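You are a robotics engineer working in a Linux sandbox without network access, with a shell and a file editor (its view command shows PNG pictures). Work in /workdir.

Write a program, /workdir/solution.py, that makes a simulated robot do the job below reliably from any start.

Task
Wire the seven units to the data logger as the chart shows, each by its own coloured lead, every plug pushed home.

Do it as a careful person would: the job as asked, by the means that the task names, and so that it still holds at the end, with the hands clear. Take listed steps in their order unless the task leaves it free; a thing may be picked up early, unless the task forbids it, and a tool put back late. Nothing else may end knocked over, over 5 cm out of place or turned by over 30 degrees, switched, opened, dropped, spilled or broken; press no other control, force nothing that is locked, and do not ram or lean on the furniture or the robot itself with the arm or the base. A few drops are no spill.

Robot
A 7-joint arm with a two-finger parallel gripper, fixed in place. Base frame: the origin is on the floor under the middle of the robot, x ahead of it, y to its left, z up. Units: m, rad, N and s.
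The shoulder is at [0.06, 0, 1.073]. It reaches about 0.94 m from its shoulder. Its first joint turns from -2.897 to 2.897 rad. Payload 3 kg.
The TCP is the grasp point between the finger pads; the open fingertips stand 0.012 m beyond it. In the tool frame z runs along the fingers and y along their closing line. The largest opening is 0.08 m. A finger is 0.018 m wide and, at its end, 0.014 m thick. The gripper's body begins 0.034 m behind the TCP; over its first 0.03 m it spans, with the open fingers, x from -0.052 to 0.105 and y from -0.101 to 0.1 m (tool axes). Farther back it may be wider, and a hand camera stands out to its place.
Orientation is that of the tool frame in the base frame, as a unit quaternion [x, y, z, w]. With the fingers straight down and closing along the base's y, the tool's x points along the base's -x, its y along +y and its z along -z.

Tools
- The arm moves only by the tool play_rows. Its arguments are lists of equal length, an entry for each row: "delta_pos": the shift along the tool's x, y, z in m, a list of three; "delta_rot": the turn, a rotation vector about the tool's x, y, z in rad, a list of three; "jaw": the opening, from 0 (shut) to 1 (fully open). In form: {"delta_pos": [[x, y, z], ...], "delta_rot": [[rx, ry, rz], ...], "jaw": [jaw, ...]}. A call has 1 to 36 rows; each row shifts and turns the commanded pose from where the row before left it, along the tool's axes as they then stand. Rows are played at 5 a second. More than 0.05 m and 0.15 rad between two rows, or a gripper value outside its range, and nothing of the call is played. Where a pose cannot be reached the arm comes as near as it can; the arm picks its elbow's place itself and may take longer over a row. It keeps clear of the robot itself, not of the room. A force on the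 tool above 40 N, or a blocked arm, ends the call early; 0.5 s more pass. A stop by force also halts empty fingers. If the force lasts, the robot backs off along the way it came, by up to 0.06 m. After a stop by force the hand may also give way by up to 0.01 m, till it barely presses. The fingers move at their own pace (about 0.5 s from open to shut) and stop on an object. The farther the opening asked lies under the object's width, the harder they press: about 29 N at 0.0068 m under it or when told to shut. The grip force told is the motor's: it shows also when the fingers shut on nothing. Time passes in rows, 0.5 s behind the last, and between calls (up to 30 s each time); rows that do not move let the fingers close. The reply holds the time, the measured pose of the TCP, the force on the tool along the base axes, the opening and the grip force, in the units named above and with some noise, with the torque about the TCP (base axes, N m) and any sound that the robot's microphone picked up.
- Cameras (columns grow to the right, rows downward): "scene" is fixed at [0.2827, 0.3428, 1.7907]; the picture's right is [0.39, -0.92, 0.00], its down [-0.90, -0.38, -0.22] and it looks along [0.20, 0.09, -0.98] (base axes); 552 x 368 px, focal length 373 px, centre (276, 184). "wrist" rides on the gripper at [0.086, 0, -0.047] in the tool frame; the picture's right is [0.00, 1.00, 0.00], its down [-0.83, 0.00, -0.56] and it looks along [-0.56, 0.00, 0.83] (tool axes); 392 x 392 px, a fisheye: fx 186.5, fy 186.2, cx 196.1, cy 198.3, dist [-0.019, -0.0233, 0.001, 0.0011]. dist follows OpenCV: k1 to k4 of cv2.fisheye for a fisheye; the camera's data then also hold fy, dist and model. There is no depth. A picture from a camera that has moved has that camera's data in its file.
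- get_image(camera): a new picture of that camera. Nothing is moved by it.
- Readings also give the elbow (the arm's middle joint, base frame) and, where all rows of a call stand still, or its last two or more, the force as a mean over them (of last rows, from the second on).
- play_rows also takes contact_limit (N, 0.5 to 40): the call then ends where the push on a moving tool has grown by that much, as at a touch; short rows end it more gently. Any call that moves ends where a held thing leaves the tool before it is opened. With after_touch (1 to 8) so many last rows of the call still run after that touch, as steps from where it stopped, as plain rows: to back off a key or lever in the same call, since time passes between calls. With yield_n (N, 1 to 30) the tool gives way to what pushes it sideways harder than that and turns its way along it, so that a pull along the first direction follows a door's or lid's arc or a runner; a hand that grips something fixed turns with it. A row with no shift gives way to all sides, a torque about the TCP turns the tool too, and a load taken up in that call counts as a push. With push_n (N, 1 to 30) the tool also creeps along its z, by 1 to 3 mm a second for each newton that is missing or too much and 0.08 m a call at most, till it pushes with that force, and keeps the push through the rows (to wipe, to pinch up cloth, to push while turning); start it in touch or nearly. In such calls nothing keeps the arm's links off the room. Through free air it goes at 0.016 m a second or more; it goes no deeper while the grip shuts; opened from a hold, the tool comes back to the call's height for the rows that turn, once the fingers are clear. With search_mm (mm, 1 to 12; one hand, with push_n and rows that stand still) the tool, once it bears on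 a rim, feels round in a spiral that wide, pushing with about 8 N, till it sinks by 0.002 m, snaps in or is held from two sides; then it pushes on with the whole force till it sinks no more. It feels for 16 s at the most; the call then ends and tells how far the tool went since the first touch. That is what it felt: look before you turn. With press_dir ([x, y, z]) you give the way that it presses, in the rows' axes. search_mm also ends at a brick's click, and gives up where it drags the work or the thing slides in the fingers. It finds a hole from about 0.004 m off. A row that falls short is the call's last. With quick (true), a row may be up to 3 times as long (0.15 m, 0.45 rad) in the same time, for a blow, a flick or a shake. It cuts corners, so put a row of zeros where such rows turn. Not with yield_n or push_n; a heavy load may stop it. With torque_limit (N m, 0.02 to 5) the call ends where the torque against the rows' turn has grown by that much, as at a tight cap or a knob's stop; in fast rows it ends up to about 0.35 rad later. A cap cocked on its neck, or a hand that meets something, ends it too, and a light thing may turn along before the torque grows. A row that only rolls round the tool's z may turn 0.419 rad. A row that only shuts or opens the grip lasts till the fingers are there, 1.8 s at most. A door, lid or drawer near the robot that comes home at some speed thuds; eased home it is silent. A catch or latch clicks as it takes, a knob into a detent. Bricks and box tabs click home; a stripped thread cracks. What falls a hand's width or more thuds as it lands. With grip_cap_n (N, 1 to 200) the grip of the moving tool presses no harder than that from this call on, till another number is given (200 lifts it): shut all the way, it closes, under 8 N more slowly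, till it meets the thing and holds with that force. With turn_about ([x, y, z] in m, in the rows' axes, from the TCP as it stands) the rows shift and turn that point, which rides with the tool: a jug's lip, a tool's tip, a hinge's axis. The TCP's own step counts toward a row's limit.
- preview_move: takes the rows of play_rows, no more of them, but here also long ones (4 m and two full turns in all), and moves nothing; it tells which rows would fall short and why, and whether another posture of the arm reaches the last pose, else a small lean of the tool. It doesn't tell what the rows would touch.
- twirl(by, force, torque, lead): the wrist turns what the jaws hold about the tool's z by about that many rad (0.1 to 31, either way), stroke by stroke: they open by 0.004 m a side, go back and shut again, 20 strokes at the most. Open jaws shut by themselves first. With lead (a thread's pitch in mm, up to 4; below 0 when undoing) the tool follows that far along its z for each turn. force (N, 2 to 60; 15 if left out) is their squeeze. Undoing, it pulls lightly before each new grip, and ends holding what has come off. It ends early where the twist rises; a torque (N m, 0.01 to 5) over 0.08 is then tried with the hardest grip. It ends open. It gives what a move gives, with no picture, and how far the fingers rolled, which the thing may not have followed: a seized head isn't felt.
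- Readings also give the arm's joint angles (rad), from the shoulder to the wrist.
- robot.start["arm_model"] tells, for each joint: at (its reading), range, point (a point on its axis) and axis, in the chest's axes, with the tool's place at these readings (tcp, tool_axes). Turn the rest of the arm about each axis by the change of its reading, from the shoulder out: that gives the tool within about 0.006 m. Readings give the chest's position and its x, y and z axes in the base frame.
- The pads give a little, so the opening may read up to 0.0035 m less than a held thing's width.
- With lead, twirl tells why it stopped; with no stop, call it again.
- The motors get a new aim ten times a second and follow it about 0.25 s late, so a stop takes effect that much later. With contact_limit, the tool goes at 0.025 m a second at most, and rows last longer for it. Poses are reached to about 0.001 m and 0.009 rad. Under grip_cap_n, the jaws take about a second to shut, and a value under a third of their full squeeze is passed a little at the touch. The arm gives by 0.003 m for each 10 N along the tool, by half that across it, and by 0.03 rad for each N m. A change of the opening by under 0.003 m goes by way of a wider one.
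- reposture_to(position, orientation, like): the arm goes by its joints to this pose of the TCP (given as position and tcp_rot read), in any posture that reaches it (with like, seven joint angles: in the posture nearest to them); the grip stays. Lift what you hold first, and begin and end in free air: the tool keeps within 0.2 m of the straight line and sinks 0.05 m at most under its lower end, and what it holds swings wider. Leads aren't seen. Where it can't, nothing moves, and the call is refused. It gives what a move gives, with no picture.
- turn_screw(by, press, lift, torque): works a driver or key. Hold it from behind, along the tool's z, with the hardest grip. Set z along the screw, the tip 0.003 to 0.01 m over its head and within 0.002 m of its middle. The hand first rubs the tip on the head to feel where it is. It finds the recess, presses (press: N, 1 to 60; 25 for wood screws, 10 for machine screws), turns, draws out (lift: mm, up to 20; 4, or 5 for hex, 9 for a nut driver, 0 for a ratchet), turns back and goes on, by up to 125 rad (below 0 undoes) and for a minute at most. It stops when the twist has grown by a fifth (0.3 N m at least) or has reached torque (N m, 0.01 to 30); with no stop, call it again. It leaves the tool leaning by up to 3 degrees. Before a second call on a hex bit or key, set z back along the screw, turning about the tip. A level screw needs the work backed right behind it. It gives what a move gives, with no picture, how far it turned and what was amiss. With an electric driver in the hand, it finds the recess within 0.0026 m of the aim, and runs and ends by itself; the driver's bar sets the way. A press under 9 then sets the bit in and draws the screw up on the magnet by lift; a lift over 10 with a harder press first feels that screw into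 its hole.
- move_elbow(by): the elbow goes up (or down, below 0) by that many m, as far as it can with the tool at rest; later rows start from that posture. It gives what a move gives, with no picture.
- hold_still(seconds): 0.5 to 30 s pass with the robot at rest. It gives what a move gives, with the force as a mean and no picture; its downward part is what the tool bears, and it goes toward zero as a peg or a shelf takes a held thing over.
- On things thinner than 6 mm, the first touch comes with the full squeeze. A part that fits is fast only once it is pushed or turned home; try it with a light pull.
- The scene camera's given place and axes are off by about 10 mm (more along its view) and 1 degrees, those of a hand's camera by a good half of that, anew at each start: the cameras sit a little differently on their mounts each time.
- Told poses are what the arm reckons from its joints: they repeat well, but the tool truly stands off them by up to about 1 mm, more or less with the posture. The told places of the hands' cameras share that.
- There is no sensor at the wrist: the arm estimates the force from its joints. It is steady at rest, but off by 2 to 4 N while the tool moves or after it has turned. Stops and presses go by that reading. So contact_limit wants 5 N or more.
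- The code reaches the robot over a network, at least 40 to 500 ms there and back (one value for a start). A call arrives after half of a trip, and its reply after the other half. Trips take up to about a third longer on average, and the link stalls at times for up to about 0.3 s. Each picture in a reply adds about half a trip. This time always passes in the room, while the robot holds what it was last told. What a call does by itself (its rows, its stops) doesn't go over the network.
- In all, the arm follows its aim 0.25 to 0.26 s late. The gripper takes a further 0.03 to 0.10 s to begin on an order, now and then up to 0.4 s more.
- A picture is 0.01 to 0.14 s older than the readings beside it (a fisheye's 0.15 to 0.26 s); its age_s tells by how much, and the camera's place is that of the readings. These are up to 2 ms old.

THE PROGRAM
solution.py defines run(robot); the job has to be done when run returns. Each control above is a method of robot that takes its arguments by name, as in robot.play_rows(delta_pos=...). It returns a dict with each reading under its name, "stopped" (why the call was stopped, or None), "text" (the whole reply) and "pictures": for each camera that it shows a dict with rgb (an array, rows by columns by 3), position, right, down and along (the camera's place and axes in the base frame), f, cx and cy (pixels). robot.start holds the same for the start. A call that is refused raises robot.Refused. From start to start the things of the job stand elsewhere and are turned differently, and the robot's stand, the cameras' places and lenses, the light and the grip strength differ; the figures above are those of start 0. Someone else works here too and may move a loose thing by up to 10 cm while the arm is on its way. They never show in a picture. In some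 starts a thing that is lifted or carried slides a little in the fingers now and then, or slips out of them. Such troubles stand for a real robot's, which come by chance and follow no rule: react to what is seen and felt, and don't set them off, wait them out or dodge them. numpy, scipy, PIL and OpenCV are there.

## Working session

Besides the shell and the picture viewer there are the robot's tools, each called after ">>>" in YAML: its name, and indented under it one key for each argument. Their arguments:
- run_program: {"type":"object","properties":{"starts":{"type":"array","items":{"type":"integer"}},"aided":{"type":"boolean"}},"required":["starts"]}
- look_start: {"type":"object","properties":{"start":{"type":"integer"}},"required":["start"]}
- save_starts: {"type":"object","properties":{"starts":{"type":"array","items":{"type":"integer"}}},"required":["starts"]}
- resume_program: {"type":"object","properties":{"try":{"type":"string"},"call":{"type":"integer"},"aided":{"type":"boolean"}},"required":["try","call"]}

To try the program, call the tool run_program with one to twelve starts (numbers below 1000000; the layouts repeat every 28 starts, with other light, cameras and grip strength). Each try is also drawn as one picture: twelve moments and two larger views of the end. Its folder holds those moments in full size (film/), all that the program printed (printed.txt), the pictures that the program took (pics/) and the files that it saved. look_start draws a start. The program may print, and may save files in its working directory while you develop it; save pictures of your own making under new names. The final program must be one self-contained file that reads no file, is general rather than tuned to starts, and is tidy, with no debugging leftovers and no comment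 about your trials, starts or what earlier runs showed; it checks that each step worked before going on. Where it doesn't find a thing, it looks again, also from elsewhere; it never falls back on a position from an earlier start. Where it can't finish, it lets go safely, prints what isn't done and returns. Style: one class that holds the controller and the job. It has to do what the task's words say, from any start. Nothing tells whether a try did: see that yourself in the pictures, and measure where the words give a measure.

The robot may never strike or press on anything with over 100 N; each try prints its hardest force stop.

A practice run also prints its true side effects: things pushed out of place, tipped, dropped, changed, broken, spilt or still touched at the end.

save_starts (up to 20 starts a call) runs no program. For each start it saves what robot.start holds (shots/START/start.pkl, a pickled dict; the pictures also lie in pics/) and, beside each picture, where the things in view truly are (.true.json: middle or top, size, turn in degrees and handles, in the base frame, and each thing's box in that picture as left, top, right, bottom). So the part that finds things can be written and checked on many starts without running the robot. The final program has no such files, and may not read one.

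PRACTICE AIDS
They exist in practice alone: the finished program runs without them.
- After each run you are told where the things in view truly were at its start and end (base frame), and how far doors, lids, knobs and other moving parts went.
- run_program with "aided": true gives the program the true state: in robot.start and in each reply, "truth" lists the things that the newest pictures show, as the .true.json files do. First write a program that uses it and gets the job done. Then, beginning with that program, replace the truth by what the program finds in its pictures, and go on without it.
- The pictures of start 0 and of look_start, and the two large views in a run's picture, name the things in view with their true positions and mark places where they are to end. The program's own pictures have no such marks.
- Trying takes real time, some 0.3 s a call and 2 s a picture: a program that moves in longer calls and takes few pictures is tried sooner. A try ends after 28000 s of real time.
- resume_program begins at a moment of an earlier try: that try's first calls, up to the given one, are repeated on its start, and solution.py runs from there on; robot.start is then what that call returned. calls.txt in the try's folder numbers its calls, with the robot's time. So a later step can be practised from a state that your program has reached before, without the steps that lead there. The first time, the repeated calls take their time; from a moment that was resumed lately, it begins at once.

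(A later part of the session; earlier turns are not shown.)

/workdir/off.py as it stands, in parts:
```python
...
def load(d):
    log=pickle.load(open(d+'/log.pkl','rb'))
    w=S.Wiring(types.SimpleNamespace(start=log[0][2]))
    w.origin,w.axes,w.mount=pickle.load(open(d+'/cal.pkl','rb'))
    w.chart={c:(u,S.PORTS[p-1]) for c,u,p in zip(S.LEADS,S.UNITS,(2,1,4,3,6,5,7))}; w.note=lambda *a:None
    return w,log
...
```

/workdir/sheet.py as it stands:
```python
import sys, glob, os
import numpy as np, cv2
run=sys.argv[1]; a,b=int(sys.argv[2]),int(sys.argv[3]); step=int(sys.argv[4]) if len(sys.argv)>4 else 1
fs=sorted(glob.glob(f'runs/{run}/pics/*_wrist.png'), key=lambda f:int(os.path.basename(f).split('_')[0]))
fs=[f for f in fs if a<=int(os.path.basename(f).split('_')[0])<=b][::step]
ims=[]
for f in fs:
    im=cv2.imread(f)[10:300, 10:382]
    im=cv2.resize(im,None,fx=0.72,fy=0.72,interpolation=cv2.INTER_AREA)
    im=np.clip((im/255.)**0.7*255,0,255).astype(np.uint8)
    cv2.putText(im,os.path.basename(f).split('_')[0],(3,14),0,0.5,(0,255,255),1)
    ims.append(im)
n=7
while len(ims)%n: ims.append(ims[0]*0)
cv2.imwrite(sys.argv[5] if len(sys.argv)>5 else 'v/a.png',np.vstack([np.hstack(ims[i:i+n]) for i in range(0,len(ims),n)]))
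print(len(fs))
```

>>> run_program:
  starts: [112,113,114,115,116,120,121,125]

```text
start 112: the program ran to its end; ended at 852 s after 506 calls; force stops 0; side effects: none; picture: runs/041_start112/film.png
truly, at the start (base frame, m): red lead middle [0.348, 0.452, 0.745]; red plug middle [0.413, 0.588, 0.746], turned -30.0 degrees; red plug middle [0.423, 0.54, 0.747], turned -16.0 degrees; green lead middle [0.187, 0.62, 0.743]; green plug middle [0.3, 0.693, 0.746], turned -67.0 degrees; green plug middle [0.319, 0.649, 0.746], turned -67.0 degrees; yellow lead middle [0.458, 0.371, 0.744]; yellow plug middle [0.575, 0.45, 0.746], turned -62.0 degrees; yellow plug middle [0.584, 0.412, 0.746], turned -60.0 degrees; blue lead middle [0.353, 0.392, 0.744]; blue plug middle [0.435, 0.477, 0.747], turned -66.0 degrees; blue plug middle [0.478, 0.471, 0.747], turned -49.0 degrees; white lead middle [0.674, 0.16, 0.743]; white plug middle [0.757, 0.267, 0.746], turned -28.0 degrees; white plug middle [0.715, 0.289, 0.746], turned -28.0 degrees; purple lead middle [0.509, 0.35, 0.744]
truly, at the end (base frame, m): red lead middle [0.421, 0.554, 0.769]; red plug middle [0.593, 0.493, 0.78], turned -46.0 degrees; red plug middle [0.356, 0.73, 0.78], turned -44.0 degrees; green lead middle [0.4, 0.513, 0.758]; green plug middle [0.407, 0.676, 0.78], turned -45.0 degrees; green plug middle [0.565, 0.518, 0.78], turned -46.0 degrees; yellow lead middle [0.48, 0.453, 0.761]; yellow plug middle [0.461, 0.624, 0.78], turned -46.0 degrees; yellow plug middle [0.647, 0.439, 0.78], turned -45.0 degrees; blue lead middle [0.464, 0.455, 0.756]; blue plug middle [0.514, 0.571, 0.78], turned -45.0 degrees; blue plug middle [0.62, 0.465, 0.78], turned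 -45.0 degrees; white lead middle [0.66, 0.244, 0.758]; white plug middle [0.778, 0.304, 0.78], turned -45.0 degrees; white plug middle [0.7, 0.383, 0.78], turned -45.0 degrees; purple lead middle [0.666, 0.246, 0.762]
something lies in the way of the fingers at the red plug
the fingers closed to 0.0000 m on the red lead

start 113: the program ran to its end; ended at 1034 s after 742 calls; force stops 3, the hardest at 47 N; side effects: none; picture: runs/041_start113/film.png
truly, at the start (base frame, m): red lead middle [0.353, 0.421, 0.745]; red plug middle [0.388, 0.557, 0.746], turned -22.0 degrees; red plug middle [0.432, 0.533, 0.746], turned -24.0 degrees; green lead middle [0.226, 0.599, 0.743]; green plug middle [0.331, 0.683, 0.746], turned -61.0 degrees; green plug middle [0.354, 0.641, 0.746], turned -62.0 degrees; yellow lead middle [0.425, 0.394, 0.744]; yellow plug middle [0.549, 0.453, 0.746], turned -75.0 degrees; yellow plug middle [0.563, 0.406, 0.746], turned -71.0 degrees; blue lead middle [0.427, 0.38, 0.744]; blue plug middle [0.471, 0.509, 0.747], turned -33.0 degrees; blue plug middle [0.513, 0.486, 0.747], turned -29.0 degrees; white lead middle [0.63, 0.186, 0.743]; white plug middle [0.741, 0.262, 0.746], turned -45.0 degrees; white plug middle [0.707, 0.296, 0.746], turned -45.0 degrees; purple lead middle [0.536, 0.338, 0.743]
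truly, at the end (base frame, m): red lead middle [0.417, 0.553, 0.775]; red plug middle [0.593, 0.493, 0.78], turned -46.0 degrees; red plug middle [0.356, 0.73, 0.78], turned 137.0 degrees; green lead middle [0.404, 0.509, 0.765]; green plug middle [0.407, 0.675, 0.78], turned -44.0 degrees; green plug middle [0.565, 0.518, 0.779], turned -45.0 degrees; yellow lead middle [0.47, 0.487, 0.771]; yellow plug middle [0.462, 0.624, 0.78], turned -45.0 degrees; yellow plug middle [0.647, 0.439, 0.78], turned -45.0 degrees; blue lead middle [0.458, 0.47, 0.766]; blue plug middle [0.514, 0.571, 0.78], turned -45.0 degrees; blue plug middle [0.62, 0.465, 0.78], turned -45.0 degrees; white lead middle [0.642, 0.258, 0.758]; white plug middle [0.778, 0.304, 0.78], turned -45.0 degrees; white plug middle [0.699, 0.383, 0.78], turned -45.0 degrees; purple lead middle [0.668, 0.245, 0.76]
the fingers closed to 0.0000 m on the red lead
the red lead caught on its way
the arm was stopped on its way
the fingers closed to 0.0152 m on the red plug
the fingers closed to 0.0152 m on the red lead
the fingers closed to 0.0149 m on the red plug
the fingers closed to 0.0152 m on the red lead
the fingers closed to 0.0152 m on the red lead

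start 114: the program ran to its end; ended at 803 s after 482 calls; force stops 0; side effects: none; picture: runs/041_start114/film.png
truly, at the start (base frame, m): red lead middle [0.21, 0.363, 0.744]; red plug middle [0.256, 0.494, 0.746], turned -36.0 degrees; red plug middle [0.3, 0.466, 0.746], turned -29.0 degrees; green lead middle [0.112, 0.556, 0.743]; green plug middle [0.21, 0.649, 0.746], turned -57.0 degrees; green plug middle [0.236, 0.609, 0.746], turned -57.0 degrees; yellow lead middle [0.428, 0.235, 0.743]; yellow plug middle [0.458, 0.369, 0.746], turned -22.0 degrees; yellow plug middle [0.502, 0.351, 0.746], turned -22.0 degrees; blue lead middle [0.25, 0.443, 0.743]; blue plug middle [0.37, 0.517, 0.747], turned -66.0 degrees; blue plug middle [0.38, 0.469, 0.747], turned -63.0 degrees; white lead middle [0.576, 0.123, 0.743]; white plug middle [0.684, 0.208, 0.746], turned -38.0 degrees; white plug middle [0.647, 0.236, 0.746], turned -41.0 degrees; purple lead middle [0.532, 0.136, 0.744]
truly, at the end (base frame, m): red lead middle [0.305, 0.497, 0.765]; red plug middle [0.249, 0.694, 0.78], turned -45.0 degrees; red plug middle [0.487, 0.457, 0.78], turned -46.0 degrees; green lead middle [0.299, 0.477, 0.758]; green plug middle [0.301, 0.64, 0.78], turned -45.0 degrees; green plug middle [0.459, 0.482, 0.78], turned -44.0 degrees; yellow lead middle [0.366, 0.414, 0.762]; yellow plug middle [0.356, 0.589, 0.78], turned -45.0 degrees; yellow plug middle [0.541, 0.403, 0.78], turned -45.0 degrees; blue lead middle [0.363, 0.421, 0.758]; blue plug middle [0.408, 0.536, 0.78], turned -45.0 degrees; blue plug middle [0.514, 0.43, 0.78], turned -46.0 degrees; white lead middle [0.54, 0.218, 0.758]; white plug middle [0.672, 0.269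, 0.78], turned -45.0 degrees; white plug middle [0.593, 0.348, 0.78], turned -45.0 degrees; purple lead middle [0.562, 0.209, 0.76]
something lies in the way of the fingers at the blue lead

start 115: the program ran to its end; ended at 742 s after 450 calls; force stops 0; side effects: none; picture: runs/041_start115/film.png
truly, at the start (base frame, m): red lead middle [0.306, 0.346, 0.743]; red plug middle [0.436, 0.394, 0.746], turned -80.0 degrees; red plug middle [0.444, 0.346, 0.746], turned -80.0 degrees; green lead middle [0.16, 0.382, 0.743]; green plug middle [0.275, 0.453, 0.746], turned -68.0 degrees; green plug middle [0.293, 0.409, 0.746], turned -68.0 degrees; yellow lead middle [0.47, 0.08, 0.743]; yellow plug middle [0.563, 0.181, 0.746], turned -53.0 degrees; yellow plug middle [0.593, 0.143, 0.746], turned -53.0 degrees; blue lead middle [0.424, 0.154, 0.743]; blue plug middle [0.465, 0.285, 0.747], turned -27.0 degrees; blue plug middle [0.507, 0.263, 0.747], turned -28.0 degrees; white lead middle [0.675, -0.058, 0.743]; white plug middle [0.753, 0.053, 0.746], turned -25.0 degrees; white plug middle [0.71, 0.073, 0.746], turned -25.0 degrees; purple lead middle [0.577, 0.002, 0.743]
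truly, at the end (base frame, m): red lead middle [0.406, 0.328, 0.763]; red plug middle [0.356, 0.518, 0.78], turned -45.0 degrees; red plug middle [0.594, 0.28, 0.78], turned -45.0 degrees; green lead middle [0.402, 0.3, 0.757]; green plug middle [0.407, 0.463, 0.78], turned -45.0 degrees; green plug middle [0.565, 0.305, 0.78], turned -45.0 degrees; yellow lead middle [0.472, 0.237, 0.762]; yellow plug middle [0.462, 0.412, 0.78], turned -45.0 degrees; yellow plug middle [0.647, 0.227, 0.78], turned -45.0 degrees; blue lead middle [0.474, 0.218, 0.756]; blue plug middle [0.515, 0.359, 0.78], turned -45.0 degrees; blue plug middle [0.62, 0.253, 0.78], turned -45.0 degrees; white lead middle [0.644, 0.044, 0.758]; white plug middle [0.778, 0.092, 0.78], turned -45.0 degrees; white plug middle [0.699, 0.171, 0.78], turned -45.0 degrees; purple lead middle [0.665, 0.036, 0.76]

start 116: the program ran to its end; ended at 699 s after 450 calls; force stops 0; side effects: none; picture: runs/041_start116/film.png
truly, at the start (base frame, m): red lead middle [0.265, 0.418, 0.743]; red plug middle [0.374, 0.501, 0.746], turned -63.0 degrees; red plug middle [0.396, 0.458, 0.746], turned -63.0 degrees; green lead middle [0.171, 0.538, 0.743]; green plug middle [0.286, 0.608, 0.746], turned -69.0 degrees; green plug middle [0.303, 0.563, 0.746], turned -69.0 degrees; yellow lead middle [0.426, 0.25, 0.743]; yellow plug middle [0.508, 0.36, 0.746], turned -47.0 degrees; yellow plug middle [0.541, 0.325, 0.746], turned -47.0 degrees; blue lead middle [0.328, 0.309, 0.743]; blue plug middle [0.418, 0.413, 0.747], turned -51.0 degrees; blue plug middle [0.448, 0.375, 0.747], turned -51.0 degrees; white lead middle [0.66, 0.038, 0.743]; white plug middle [0.707, 0.165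, 0.746], turned -9.0 degrees; white plug middle [0.66, 0.173, 0.746], turned -13.0 degrees; purple lead middle [0.478, 0.186, 0.743]
truly, at the end (base frame, m): red lead middle [0.369, 0.434, 0.764]; red plug middle [0.32, 0.624, 0.78], turned -44.0 degrees; red plug middle [0.558, 0.386, 0.78], turned -45.0 degrees; green lead middle [0.361, 0.413, 0.758]; green plug middle [0.371, 0.57, 0.78], turned -45.0 degrees; green plug middle [0.53, 0.411, 0.78], turned -45.0 degrees; yellow lead middle [0.438, 0.342, 0.761]; yellow plug middle [0.426, 0.518, 0.78], turned -45.0 degrees; yellow plug middle [0.612, 0.333, 0.78], turned -45.0 degrees; blue lead middle [0.442, 0.32, 0.757]; blue plug middle [0.479, 0.465, 0.78], turned -45.0 degrees; blue plug middle [0.585, 0.359, 0.78], turned -45.0 degrees; white lead middle [0.638, 0.129, 0.758]; white plug middle [0.743, 0.198, 0.78], turned -45.0 degrees; white plug middle [0.664, 0.277, 0.781], turned -45.0 degrees; purple lead middle [0.631, 0.14, 0.761]

start 120: the program ran to its end; ended at 671 s after 409 calls; force stops 0; side effects: none; picture: runs/041_start120/film.png
truly, at the start (base frame, m): red lead middle [0.305, 0.426, 0.743]; red plug middle [0.337, 0.56, 0.746], turned -24.0 degrees; red plug middle [0.381, 0.541, 0.746], turned -24.0 degrees; green lead middle [0.165, 0.469, 0.743]; green plug middle [0.221, 0.592, 0.746], turned -35.0 degrees; green plug middle [0.261, 0.565, 0.746], turned -35.0 degrees; yellow lead middle [0.451, 0.333, 0.743]; yellow plug middle [0.557, 0.419, 0.746], turned -54.0 degrees; yellow plug middle [0.579, 0.381, 0.746], turned -59.0 degrees; blue lead middle [0.405, 0.367, 0.744]; blue plug middle [0.46, 0.49, 0.747], turned -32.0 degrees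; blue plug middle [0.501, 0.466, 0.747], turned -34.0 degrees; white lead middle [0.584, 0.126, 0.743]; white plug middle [0.69, 0.21, 0.746], turned -41.0 degrees; white plug middle [0.654, 0.242, 0.746], turned -41.0 degrees; purple lead middle [0.506, 0.169, 0.743]
truly, at the end (base frame, m): red lead middle [0.369, 0.506, 0.761]; red plug middle [0.32, 0.695, 0.78], turned -45.0 degrees; red plug middle [0.558, 0.457, 0.78], turned -45.0 degrees; green lead middle [0.366, 0.475, 0.761]; green plug middle [0.372, 0.64, 0.78], turned -45.0 degrees; green plug middle [0.529, 0.482, 0.78], turned -45.0 degrees; yellow lead middle [0.439, 0.412, 0.76]; yellow plug middle [0.426, 0.589, 0.78], turned -45.0 degrees; yellow plug middle [0.612, 0.403, 0.78], turned -45.0 degrees; blue lead middle [0.444, 0.389, 0.757]; blue plug middle [0.479, 0.535, 0.78], turned -45.0 degrees; blue plug middle [0.585, 0.43, 0.78], turned -45.0 degrees; white lead middle [0.607, 0.222, 0.757]; white plug middle [0.743, 0.269, 0.78], turned -45.0 degrees; white plug middle [0.664, 0.348, 0.78], turned -45.0 degrees; purple lead middle [0.632, 0.21, 0.76]

start 121: the program ran to its end; ended at 1373 s after 1021 calls; force stops 0; side effects: none; picture: runs/041_start121/film.png
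truly, at the start (base frame, m): red lead middle [0.383, 0.302, 0.743]; red plug middle [0.372, 0.44, 0.746], turned -7.0 degrees; red plug middle [0.409, 0.433, 0.746], turned 2.0 degrees; green lead middle [0.159, 0.346, 0.741]; green plug middle [0.253, 0.443, 0.746], turned -54.0 degrees; green plug middle [0.281, 0.404, 0.746], turned -54.0 degrees; yellow lead middle [0.432, 0.194, 0.743]; yellow plug middle [0.527, 0.297, 0.746], turned -44.0 degrees; yellow plug middle [0.552, 0.253, 0.746], turned -52.0 degrees; blue lead middle [0.377, 0.309, 0.745]; blue plug middle [0.477, 0.403, 0.747], turned -54.0 degrees; blue plug middle [0.503, 0.362, 0.747], turned -56.0 degrees; white lead middle [0.638, 0.071, 0.743]; white plug middle [0.762, 0.124, 0.746], turned -56.0 degrees; white plug middle [0.736, 0.164, 0.746], turned -56.0 degrees; purple lead middle [0.547, 0.133, 0.743]
truly, at the end (base frame, m): red lead middle [0.41, 0.395, 0.76]; red plug middle [0.356, 0.589, 0.78], turned -44.0 degrees; red plug middle [0.594, 0.351, 0.78], turned -45.0 degrees; green lead middle [0.402, 0.369, 0.761]; green plug middle [0.407, 0.534, 0.78], turned -45.0 degrees; green plug middle [0.565, 0.376, 0.78], turned -45.0 degrees; yellow lead middle [0.485, 0.302, 0.76]; yellow plug middle [0.461, 0.483, 0.78], turned -45.0 degrees; yellow plug middle [0.647, 0.297, 0.78], turned -45.0 degrees; blue lead middle [0.471, 0.291, 0.757]; blue plug middle [0.515, 0.429, 0.78], turned -45.0 degrees; blue plug middle [0.62, 0.324, 0.78], turned -45.0 degrees; white lead middle [0.646, 0.037, 0.755]; white plug middle [0.729, -0.043, 0.75], turned 116.0 degrees; white plug middle [0.719, 0.001, 0.747], turned 96.0 degrees; purple lead middle [0.661, 0.116, 0.756]
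the fingers closed to 0.0115 m on the white plug
the fingers closed to 0.0115 m on the white plug
the fingers closed to 0.0115 m on the white plug
the fingers closed to 0.0115 m on the white plug
the fingers closed to 0.0000 m on the red lead
the fingers closed to 0.0115 m on the white plug
the fingers closed to 0.0115 m on the white plug
the white plug has come out of SONAR
the fingers closed to 0.0115 m on the white plug
the fingers closed to 0.0115 m on the white plug
the fingers closed to 0.0115 m on the white plug
the fingers closed to 0.0115 m on the white plug
the fingers closed to 0.0000 m on the white lead
the fingers closed to 0.0000 m on the white lead
the fingers closed to 0.0000 m on the white lead
the fingers closed to 0.0112 m on the white plug
the fingers closed to 0.0115 m on the white plug
the fingers closed to 0.0115 m on the white plug
Not done: the white lead is not plugged into port 6.
Not done: the white lead is not plugged into SONAR.

start 125: the program ran to its end; ended at 938 s after 526 calls; force stops 0; side effects: none; picture: runs/041_start125/film.png
truly, at the start (base frame, m): red lead middle [0.282, 0.242, 0.742]; red plug middle [0.337, 0.369, 0.746], turned -33.0 degrees; red plug middle [0.377, 0.342, 0.746], turned -33.0 degrees; green lead middle [0.226, 0.473, 0.743]; green plug middle [0.335, 0.552, 0.746], turned -64.0 degrees; green plug middle [0.356, 0.508, 0.746], turned -64.0 degrees; yellow lead middle [0.522, 0.155, 0.744]; yellow plug middle [0.526, 0.294, 0.746], turned -10.0 degrees; yellow plug middle [0.573, 0.28, 0.746], turned -13.0 degrees; blue lead middle [0.418, 0.277, 0.743]; blue plug middle [0.484, 0.397, 0.747], turned -39.0 degrees; blue plug middle [0.521, 0.367, 0.747], turned -39.0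 degrees; white lead middle [0.566, 0.048, 0.746]; white plug middle [0.702, 0.06, 0.746], turned -73.0 degrees; white plug middle [0.686, 0.106, 0.746], turned -72.0 degrees; purple lead middle [0.601, 0.051, 0.744]
truly, at the end (base frame, m): red lead middle [0.404, 0.4, 0.79]; red plug middle [0.356, 0.589, 0.78], turned -45.0 degrees; red plug middle [0.593, 0.351, 0.78], turned -46.0 degrees; green lead middle [0.402, 0.387, 0.778]; green plug middle [0.407, 0.534, 0.78], turned -45.0 degrees; green plug middle [0.565, 0.376, 0.78], turned -45.0 degrees; yellow lead middle [0.506, 0.294, 0.761]; yellow plug middle [0.462, 0.483, 0.78], turned -44.0 degrees; yellow plug middle [0.647, 0.297, 0.78], turned -44.0 degrees; blue lead middle [0.477, 0.286, 0.756]; blue plug middle [0.515, 0.429, 0.78], turned -45.0 degrees; blue plug middle [0.62, 0.324, 0.78], turned -45.0 degrees; white lead middle [0.644, 0.137, 0.759]; white plug middle [0.779, 0.161, 0.78], turned -40.0 degrees; white plug middle [0.699, 0.242, 0.779], turned -45.0 degrees; purple lead middle [0.664, 0.113, 0.758]
something lies in the way of the fingers at the yellow lead
something lies in the way of the fingers at the purple plug
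```

```bash
cd /workdir && cp solution.py sol_041.py; python3 - <<'EOF'
import glob,os,json
fs=sorted(glob.glob('runs/041_start121/pics/*_wrist.png'), key=lambda f:int(os.path.basename(f).split('_')[0]))
print(len(fs),[os.path.basename(f).split('_')[0] for f in fs])
EOF
python3 sheet.py 041_start121 50 560 3 v/a.png; python3 sheet.py 041_start121 560 1100 2 v/b.png; sed -n 985,1088p solution.py
```

```text
207 ['000', '003', '006', '008', '011', '013', '016', '018', '021', '024', '028', '031', '035', '039', '043', '046', '050', '053', '057', '060', '069', '073', '076', '080', '099', '102', '106', '109', '127', '131', '134', '137', '150', '154', '157', '160', '175', '178', '181', '185', '187', '201', '205', '208', '211', '228', '231', '234', '236', '249', '253', '256', '259', '273', '276', '279', '283', '296', '300', '303', '306', '322', '325', '328', '331', '349', '353', '356', '359', '375', '378', '381', '384', '400', '403', '406', '410', '425', '429', '432', '435', '451', '454', '457', '460', '476', '479', '482', '485', '501', '504', '507', '509', '518', '521', '525', '527', '538', '541', '544', '546', '559', '562', '565', '568', '584', '587', '590', '593', '609', '612', '615', '618', '634', '637', '640', '643', '646', '649', '652', '655', '658', '661', '674', '677', '681', '684', '698', '701', '704', '707', '710', '713', '716', '720', '723', '726', '729', '732', '735', '737', '749', '752', '755', '758', '762', '765', '768', '771', '774', '777', '790', '793', '796', '799', '802', '818', '821', '824', '826', '838', '841', '844', '847', '861', '864', '867', '870', '883', '886', '889', '892', '894', '904', '907', '910', '912', '921', '924', '927', '929', '938', '941', '944', '946', '958', '961', '964', '967', '991', '994', '997', '1001', '1014', '1017', '1020', '1022',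 '1034', '1037', '1040', '1043', '1047', '1071', '1074', '1077', '1080', '1083']
29
53
        return found

    @staticmethod
    def stoop(plug, path):
        """By how much a plug's middle is raised and its nose dips, going by the height of its cable."""
        kind, behind = LEADS[plug.colour], BODY / 2 + SLEEVE + 0.004
        rise = path[0][0][2] - kind.height / 2 if path else 0.0
        rise *= rise > 0.004
        slope = min(rise / (behind + BODY / 2), (rise + 0.0035) / (behind + BODY / 2 + kind.tip + 0.003))
        raised = max(plug.centre[2] - kind.height / 2 - 0.0015, rise - behind * slope)
        return raised, np.arcsin(np.clip((rise - raised) / behind, 0, 0.5))

    def take(self, scene, plug, path, grip, tilt):
        """Grip a plug; gives its pose in the tool's axes."""
        kind, (raised, dip) = LEADS[plug.colour], self.stoop(plug, path)
        self.missed.append((grip.place, 0.005))
        found = self.look_again(scene, plug, grip, max(tilt - dip, 0.03))
        place = np.r_[(grip.place + found.centre - plug.centre)[:2], GRIP_Z + max(raised, 0.0035 * grip.shallow)]
        run = grip.run * self.forward(self.heading(found.axes))
        aside = grip.aside * self.level(grip.heading)[:, 0]
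        if self.lower(place - run, aside, grip.opening) > (0.002 if grip.shallow else 0.0055):
            raise self.Failed(f"something lies in the way of the fingers at the {plug.colour} plug")
        if grip.run and not self.move((self.place + run, None, SLOW), contact_limit=8):
            self.move((np.r_[(place - run)[:2], self.place[2]], None, SLOW))
            raise self.Failed(f"the fingers could not slide up to the {plug.colour} plug")
        self.move(jaw=0, rest=1)
        if self.reply["width"] > kind.width + 0.001 and not grip.shallow:
            self.move(jaw=grip.opening, rest=1)
            self.move((place + 0.004 * UP, None, SLOW))
            self.move(jaw=0, rest=1)
        if self.askew(kind) and self.hand_fits(place + 0.045 * AHEAD, grip.heading):
            self.grip_rolled(kind, np.r_[place[:2], 0.01 + raised], grip.heading)
        centre = (np.r_[found.centre[:2], kind.height / 2 + raised] - self.place) @ self.turn
        upright, askew = self.holds(kind.width), self.askew(kind)
        if (grip.run or grip.aside) and (upright or askew):
            self.move((self.place + (0.003 if grip.run else 0.012) * UP - run + aside, None, 0.008))
        if not upright:
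            why = f"the fingers closed to {self.reply['width']:.4f} m on the {plug.colour} plug"
            if askew:
                self.missed.pop()
                self.upsets += 1
                kink = self.plan_unkink(scene, plug, path) if self.upsets % 3 == 1 else None
                if kink:
                    self.unkink(kink)
                else:
                    self.turn_over(plug, grip.heading)
            raise self.Failed(why)
        self.missed.pop()
        axes = Rotation.from_euler("xz", [-dip, grip.heading]).as_matrix()
        return Plug(plug.colour, centre * [1, 0, 1], self.turn.T @ axes, 1)

    def askew(self, kind):
        """Whether the fingers hold an angular plug across its narrow side or across its edges."""
        across_edges = kind.width + 0.001 < self.reply["width"] < np.hypot(kind.width, kind.height)
        return not kind.round and (self.holds(kind.height) or across_edges)

    def grip_rolled(self, kind, centre, heading):
        """Close on a plug that rests on an edge with the hand rolled to either side, and set it flat."""
        place, axes, square = self.place, self.turn, self.hand(heading, 0.1)
        self.move(jaw=0.023, rest=1)
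        for roll in (0.3, -0.3):
            rolled = Rotation.from_rotvec(roll * self.forward(heading)).as_matrix() @ square
            self.move((centre - 0.013 * rolled[:, 2], rolled, SLOW))
            self.move((centre - 0.008 * rolled[:, 2], None, 0.001), contact_limit=6)
            self.move(jaw=0, rest=1)
            if self.holds(kind.width):
                self.move((centre + (kind.height / 2 + 0.001) * UP, square, SLOW))
                self.move(jaw=kind.width + 0.002, rest=1)
                break
            self.move(jaw=0.023, rest=1)
        self.move((place, axes, SLOW))
        self.move(jaw=0, rest=1)

    def plan_unkink(self, scene, plug, path):
        """A grip on the sharpest bend in a plug's cable that the fingers can get at, or None."""
        areas, best = self.clutter(scene, plug, path), (0.55, None)
        for (before, first), (middle, _), (after, last) in zip(path[:40], path[3:], path[6:]):
            place, heading = (before + 2 * middle + after) / 4, ((first + last + np.pi) / 2) % np.pi - np.pi / 2
            if abs(last - first) > best[0] and self.hand_fits(place, heading) and place[1] > TABLE_FRONT:
                grip = self.rate_grip(areas, place, heading, 0.014, 0, 0.004, floor=max(place[2] - 0.01, 0))
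                best = (abs(last - first), grip) if grip.cost < 3 else best
        return best[1]

    def unkink(self, grip):
        """Let go of a plug, and squeeze straight the bend in its cable that keeps it from lying flat."""
        self.let_go(0.023)
        self.travel(np.r_[grip.place[:2], 0.08], self.hand(grip.heading, self.lean(grip)))
        if self.lower(np.r_[grip.place[:2], grip.floor + PINCH_Z], np.zeros(3), grip.opening) < 0.004:
            self.move(jaw=0, rest=2)
        self.let_go(grip.opening)

    def turn_over(self, plug, heading):
        """Tip a plug that stands on its narrow side on to its broad side."""
        here, square = self.place, self.hand(heading, 0.1)
        spot = np.r_[here[0], min(here[1], -0.11 - 0.05 * abs(np.sin(heading))), CARRY_Z]
        for side in (1, -1) if self.upsets % 2 else (-1, 1):
            axes = Rotation.from_rotvec(0.85 * side * self.forward(heading)).as_matrix() @ square
            if self.reaches(spot, axes, as_it_stands=True):
                break
        self.move((here + 0.025 * UP, None, 0.012), (spot, square, 0.02), (spot, axes, 0.02))
        self.move(jaw=0.04, rest=3)
        self.move((spot + 0.04 * UP, axes, 0.02), (spot + 0.04 * UP, square, 0.02))
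        self.moved(plug, spot)
```

View /workdir/v/a.png

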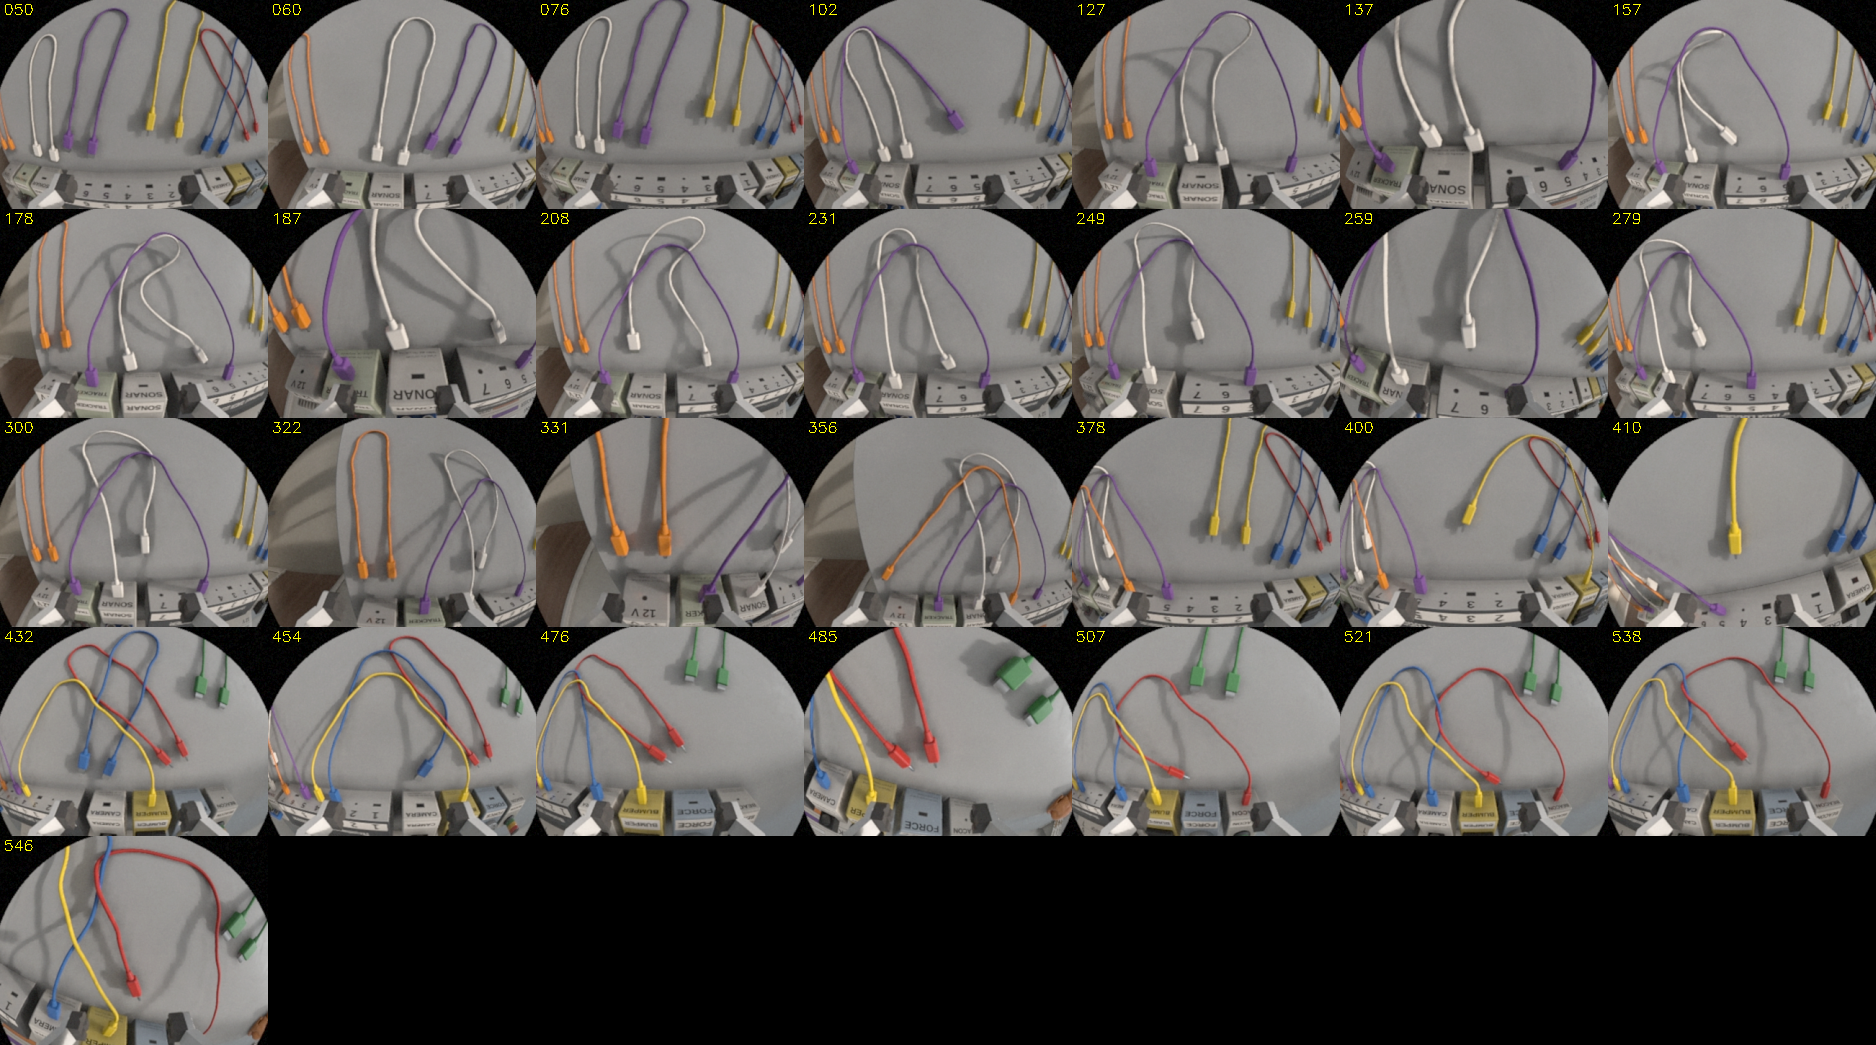

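View /workdir/v/b.png

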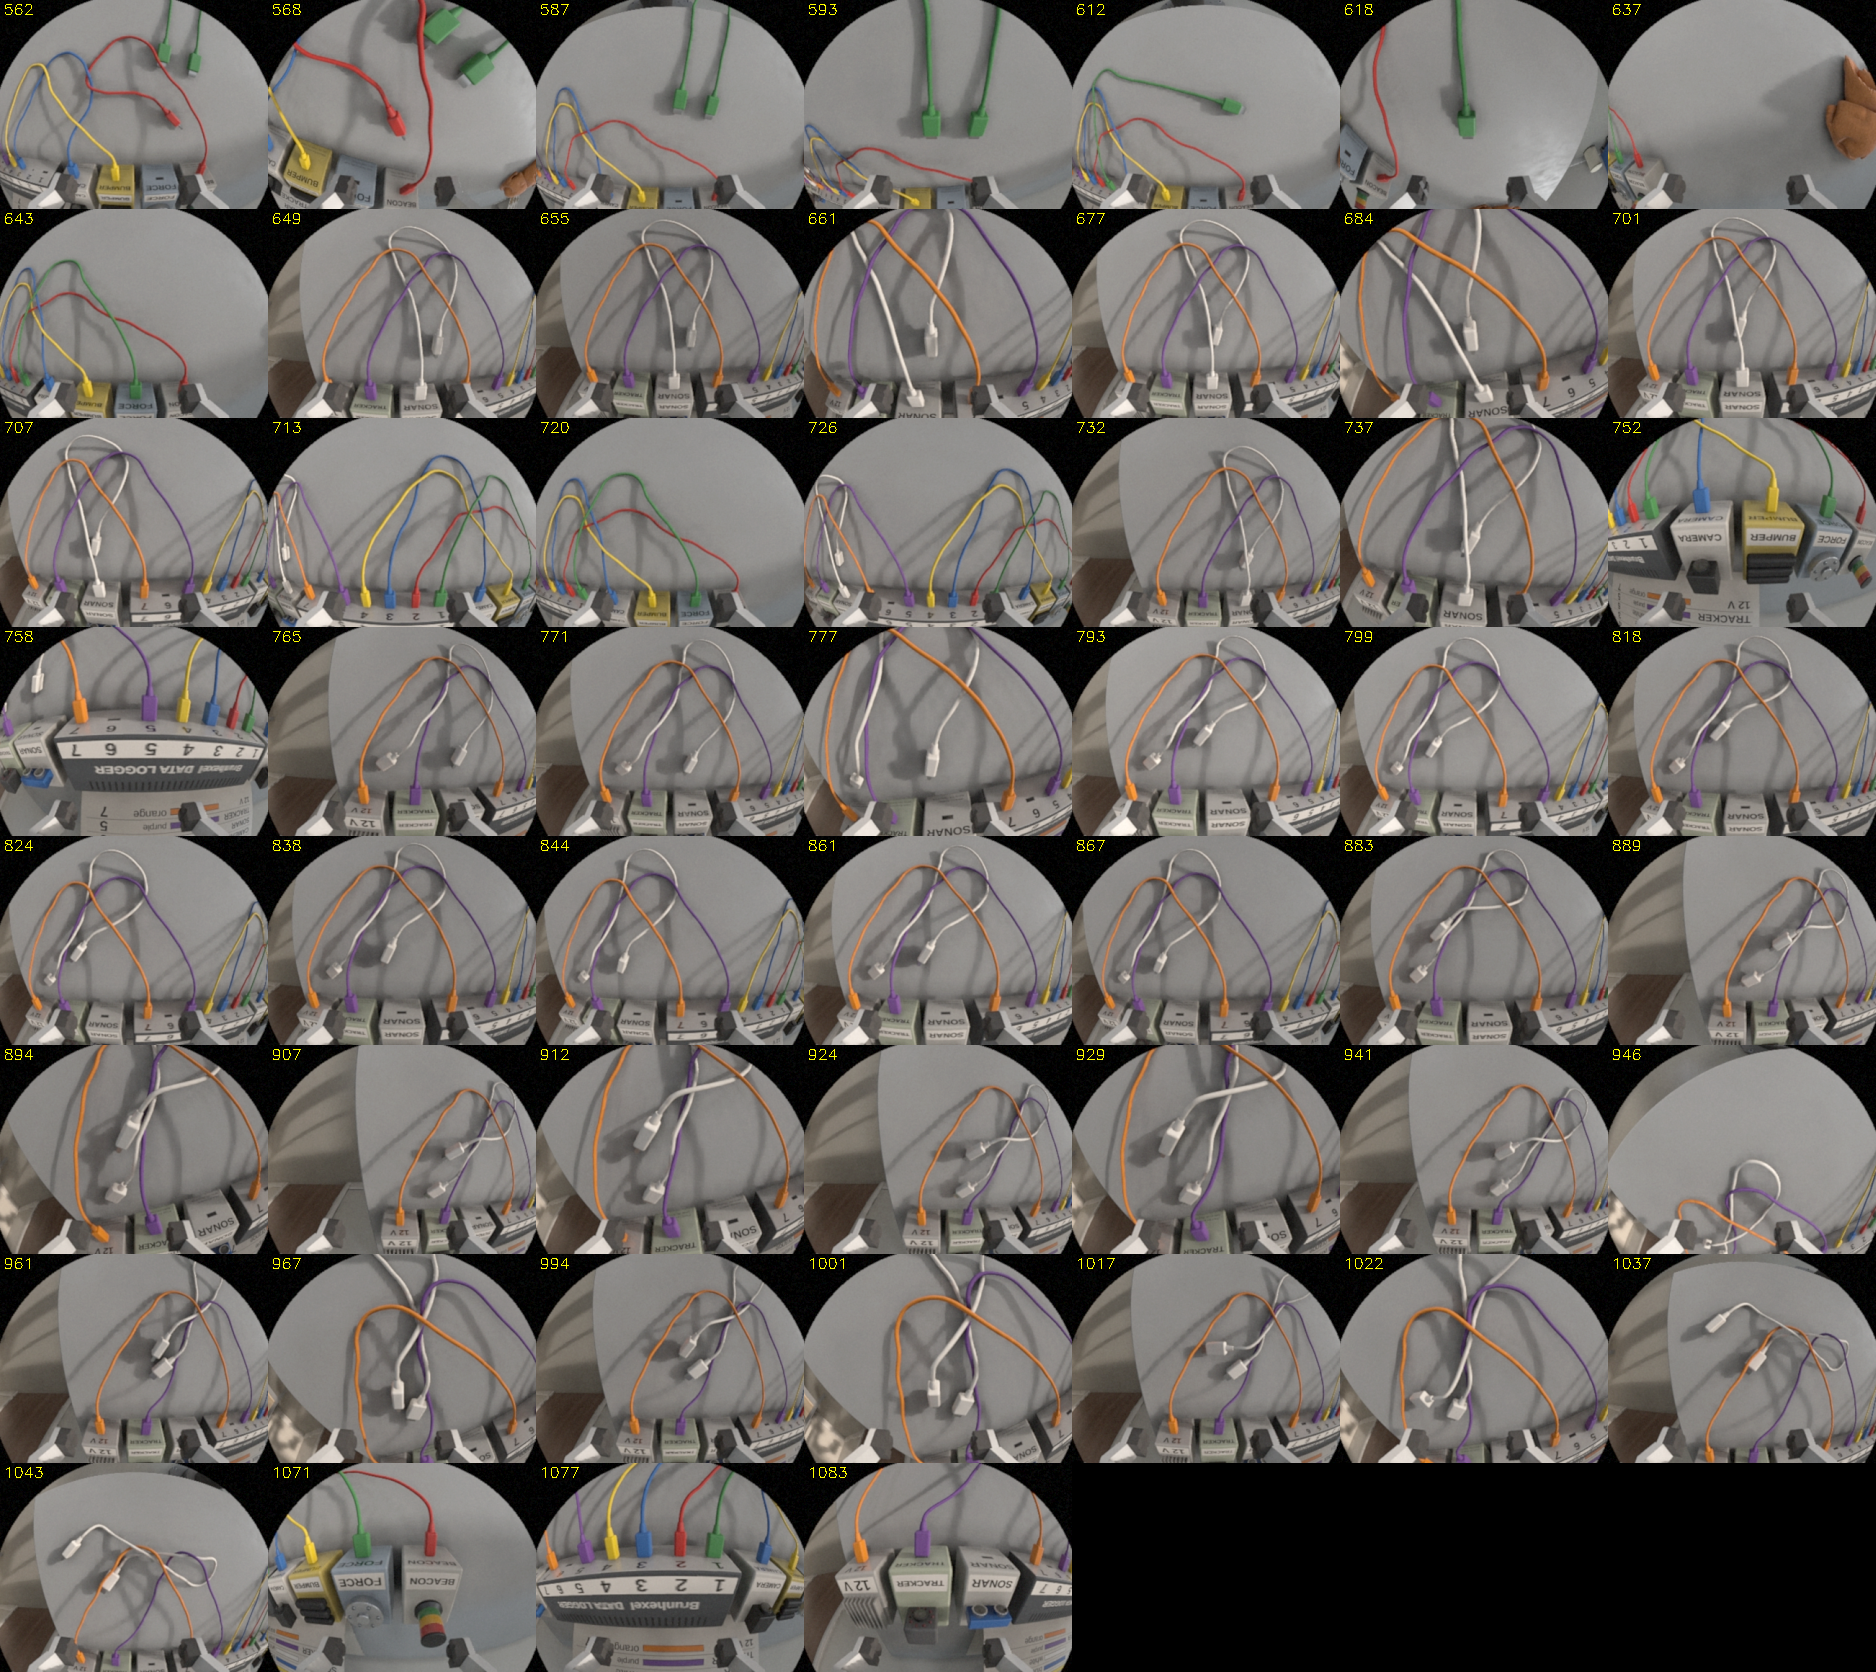

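```bash
cd /workdir && cat > big.py <<'EOF'
import sys, cv2, numpy as np
run=sys.argv[1]; ims=[]
for n in sys.argv[2:]:
    im=cv2.imread(f'runs/{run}/pics/{int(n):03d}_wrist.png')[10:300, 30:362]
    im=cv2.resize(im,None,fx=1.4,fy=1.4,interpolation=cv2.INTER_CUBIC)
    im=np.clip((im/255.)**0.8*255,0,255).astype(np.uint8)
    cv2.putText(im,n,(3,14),0,0.5,(0,255,255),1); ims.append(im)
while len(ims)%4: ims.append(ims[0]*0)
cv2.imwrite('v/a.png',np.vstack([np.hstack(ims[i:i+4]) for i in range(0,len(ims),4)]))
EOF
python3 big.py 041_start121 106 131 137 154 160 181 205 211 236 259 283 300; sed -n 120,300p runs/041_start121/calls.txt | awk '{printf "%s:%s:%s ",$1,$2,substr($4,1,3)}'; python3 - <<'EOF'
import pickle
L=pickle.load(open('/workdir/runs/040_start102/log.pkl','rb'))
for n,k,r in L:
    if r.get('truth'):
        for t in r['truth']:
            if 'green' in t['name']: print(t)
        break
EOF
```

```text
120:184.8:pla 121:186.5:pla 122:186.7:pre 123:188.7:pla 124:188.8:get 125:190.8:pre 126:192.2:pla 127:192.4:get 128:192.6:pre 129:194.2:pla 130:194.4:get 131:199.6:pre 132:201.4:pla 133:201.6:get 134:202.8:pla 135:204.2:pla 136:205.7:pla 137:206.7:pla 138:207.0:pre 139:210.4:pla 140:211.9:pla 141:214.5:pla 142:215.7:pla 143:216.8:pla 144:216.9:pre 145:218.5:pla 146:218.7:get 147:220.2:pre 148:221.6:pla 149:221.7:get 150:223.2:pre 151:224.6:pla 152:224.8:get 153:225.0:pre 154:226.6:pla 155:226.8:get 156:235.0:pla 157:235.1:get 158:236.3:pla 159:237.8:pla 160:239.7:pla 161:240.5:pla 162:241.6:pla 163:242.4:pla 164:245.1:pla 165:246.5:pla 166:247.7:pla 167:249.4:pla 168:249.5:pre 169:251.6:pla 170:251.7:get 171:253.2:pre 172:254.7:pla 173:254.8:get 174:255.0:pre 175:256.7:pla 176:256.8:get 177:260.5:pre 178:262.4:pla 179:262.5:get 180:264.2:pla 181:265.6:pla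 182:267.3:pla 183:268.5:pla 184:271.6:pla 185:272.7:pla 186:276.1:pla 187:276.9:pla 188:280.5:pla 189:281.3:pla 190:282.4:pla 191:283.8:pla 192:284.0:pre 193:286.0:pla 194:286.1:get 195:287.3:pre 196:288.8:pla 197:288.9:get 198:289.1:pre 199:290.8:pla 200:290.9:get 201:295.8:pla 202:296.0:get 203:297.5:pla 204:298.9:pla 205:300.5:pla 206:301.6:pla 207:302.4:pla 208:305.9:pla 209:307.3:pla 210:308.5:pla 211:310.0:pla 212:310.1:pre 213:311.9:pla 214:312.1:get 215:313.4:pre 216:314.8:pla 217:315.0:get 218:315.2:pre 219:316.8:pla 220:316.9:get 221:320.4:pre 222:322.3:pla 223:322.4:get 224:324.3:pla 225:325.8:pla 226:327.4:pla 227:328.5:pla 228:328.7:pre 229:332.0:pla 230:333.4:pla 231:336.0:pla 232:337.3:pla 233:338.3:pla 234:338.4:pre 235:340.3:pla 236:340.4:get 237:342.0:pre 238:343.4:pla 239:343.6:get 240:343.8:pre 241:345.4:pla 242:345.6:get 243:349.2:pre 244:351.0:pla 245:351.2:get 246:352.4:pla 247:353.8:pla 248:355.5:pla 249:356.5:pla 250:356.7:pre 251:359.9:pla 252:361.3:pla 253:364.0:pla 254:365.2:pla 255:366.3:pla 256:366.4:pre 257:368.1:pla 258:368.2:get 259:370.3:pre 260:371.8:pla 261:371.9:get 262:372.1:pre 263:373.8:pla 264:373.9:get 265:377.4:pre 266:379.1:pla 267:379.2:get 268:380.9:pla 269:382.3:pla 270:383.8:pla 271:384.8:pla 272:384.9:pre 273:388.1:pla 274:389.6:pla 275:392.1:pla 276:393.4:pla 277:394.4:pla 278:394.6:pre 279:394.7:pre 280:394.8:pre 281:396.7:pla 282:396.9:get 283:398.4:pre 284:399.9:pla 285:400.0:get 286:400.2:pre 287:401.9:pla 288:402.0:get 289:406.8:pre 290:408.6:pla 291:408.8:get 292:410.4:pla 293:411.9:pla 294:413.5:pla 295:414.6:pla 296:418.8:pla 297:419.8:pla 298:423.4:pla 299:424.2:pla 300:427.9:pla {'name': 'green lead', 'centre': [0.616, 0.076, 0.766], 'corners': [[0.545, 0.079, 0.744], [0.543, 0.059, 0.759], [0.694, -0.033, 0.78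], [0.694, 0.188, 0.779]], 'top_z': 0.78}
{'name': 'green plug', 'centre': [0.715, 0.189, 0.78], 'size': [0.018, 0.012, 0.047], 'yaw': -87.0, 'tilt': 90, 'foot_top_z': [0.774, 0.786]}
{'name': 'green plug', 'centre': [0.715, -0.033, 0.78], 'size': [0.018, 0.012, 0.047], 'yaw': -90.0, 'tilt': 90, 'foot_top_z': [0.774, 0.786]}
```

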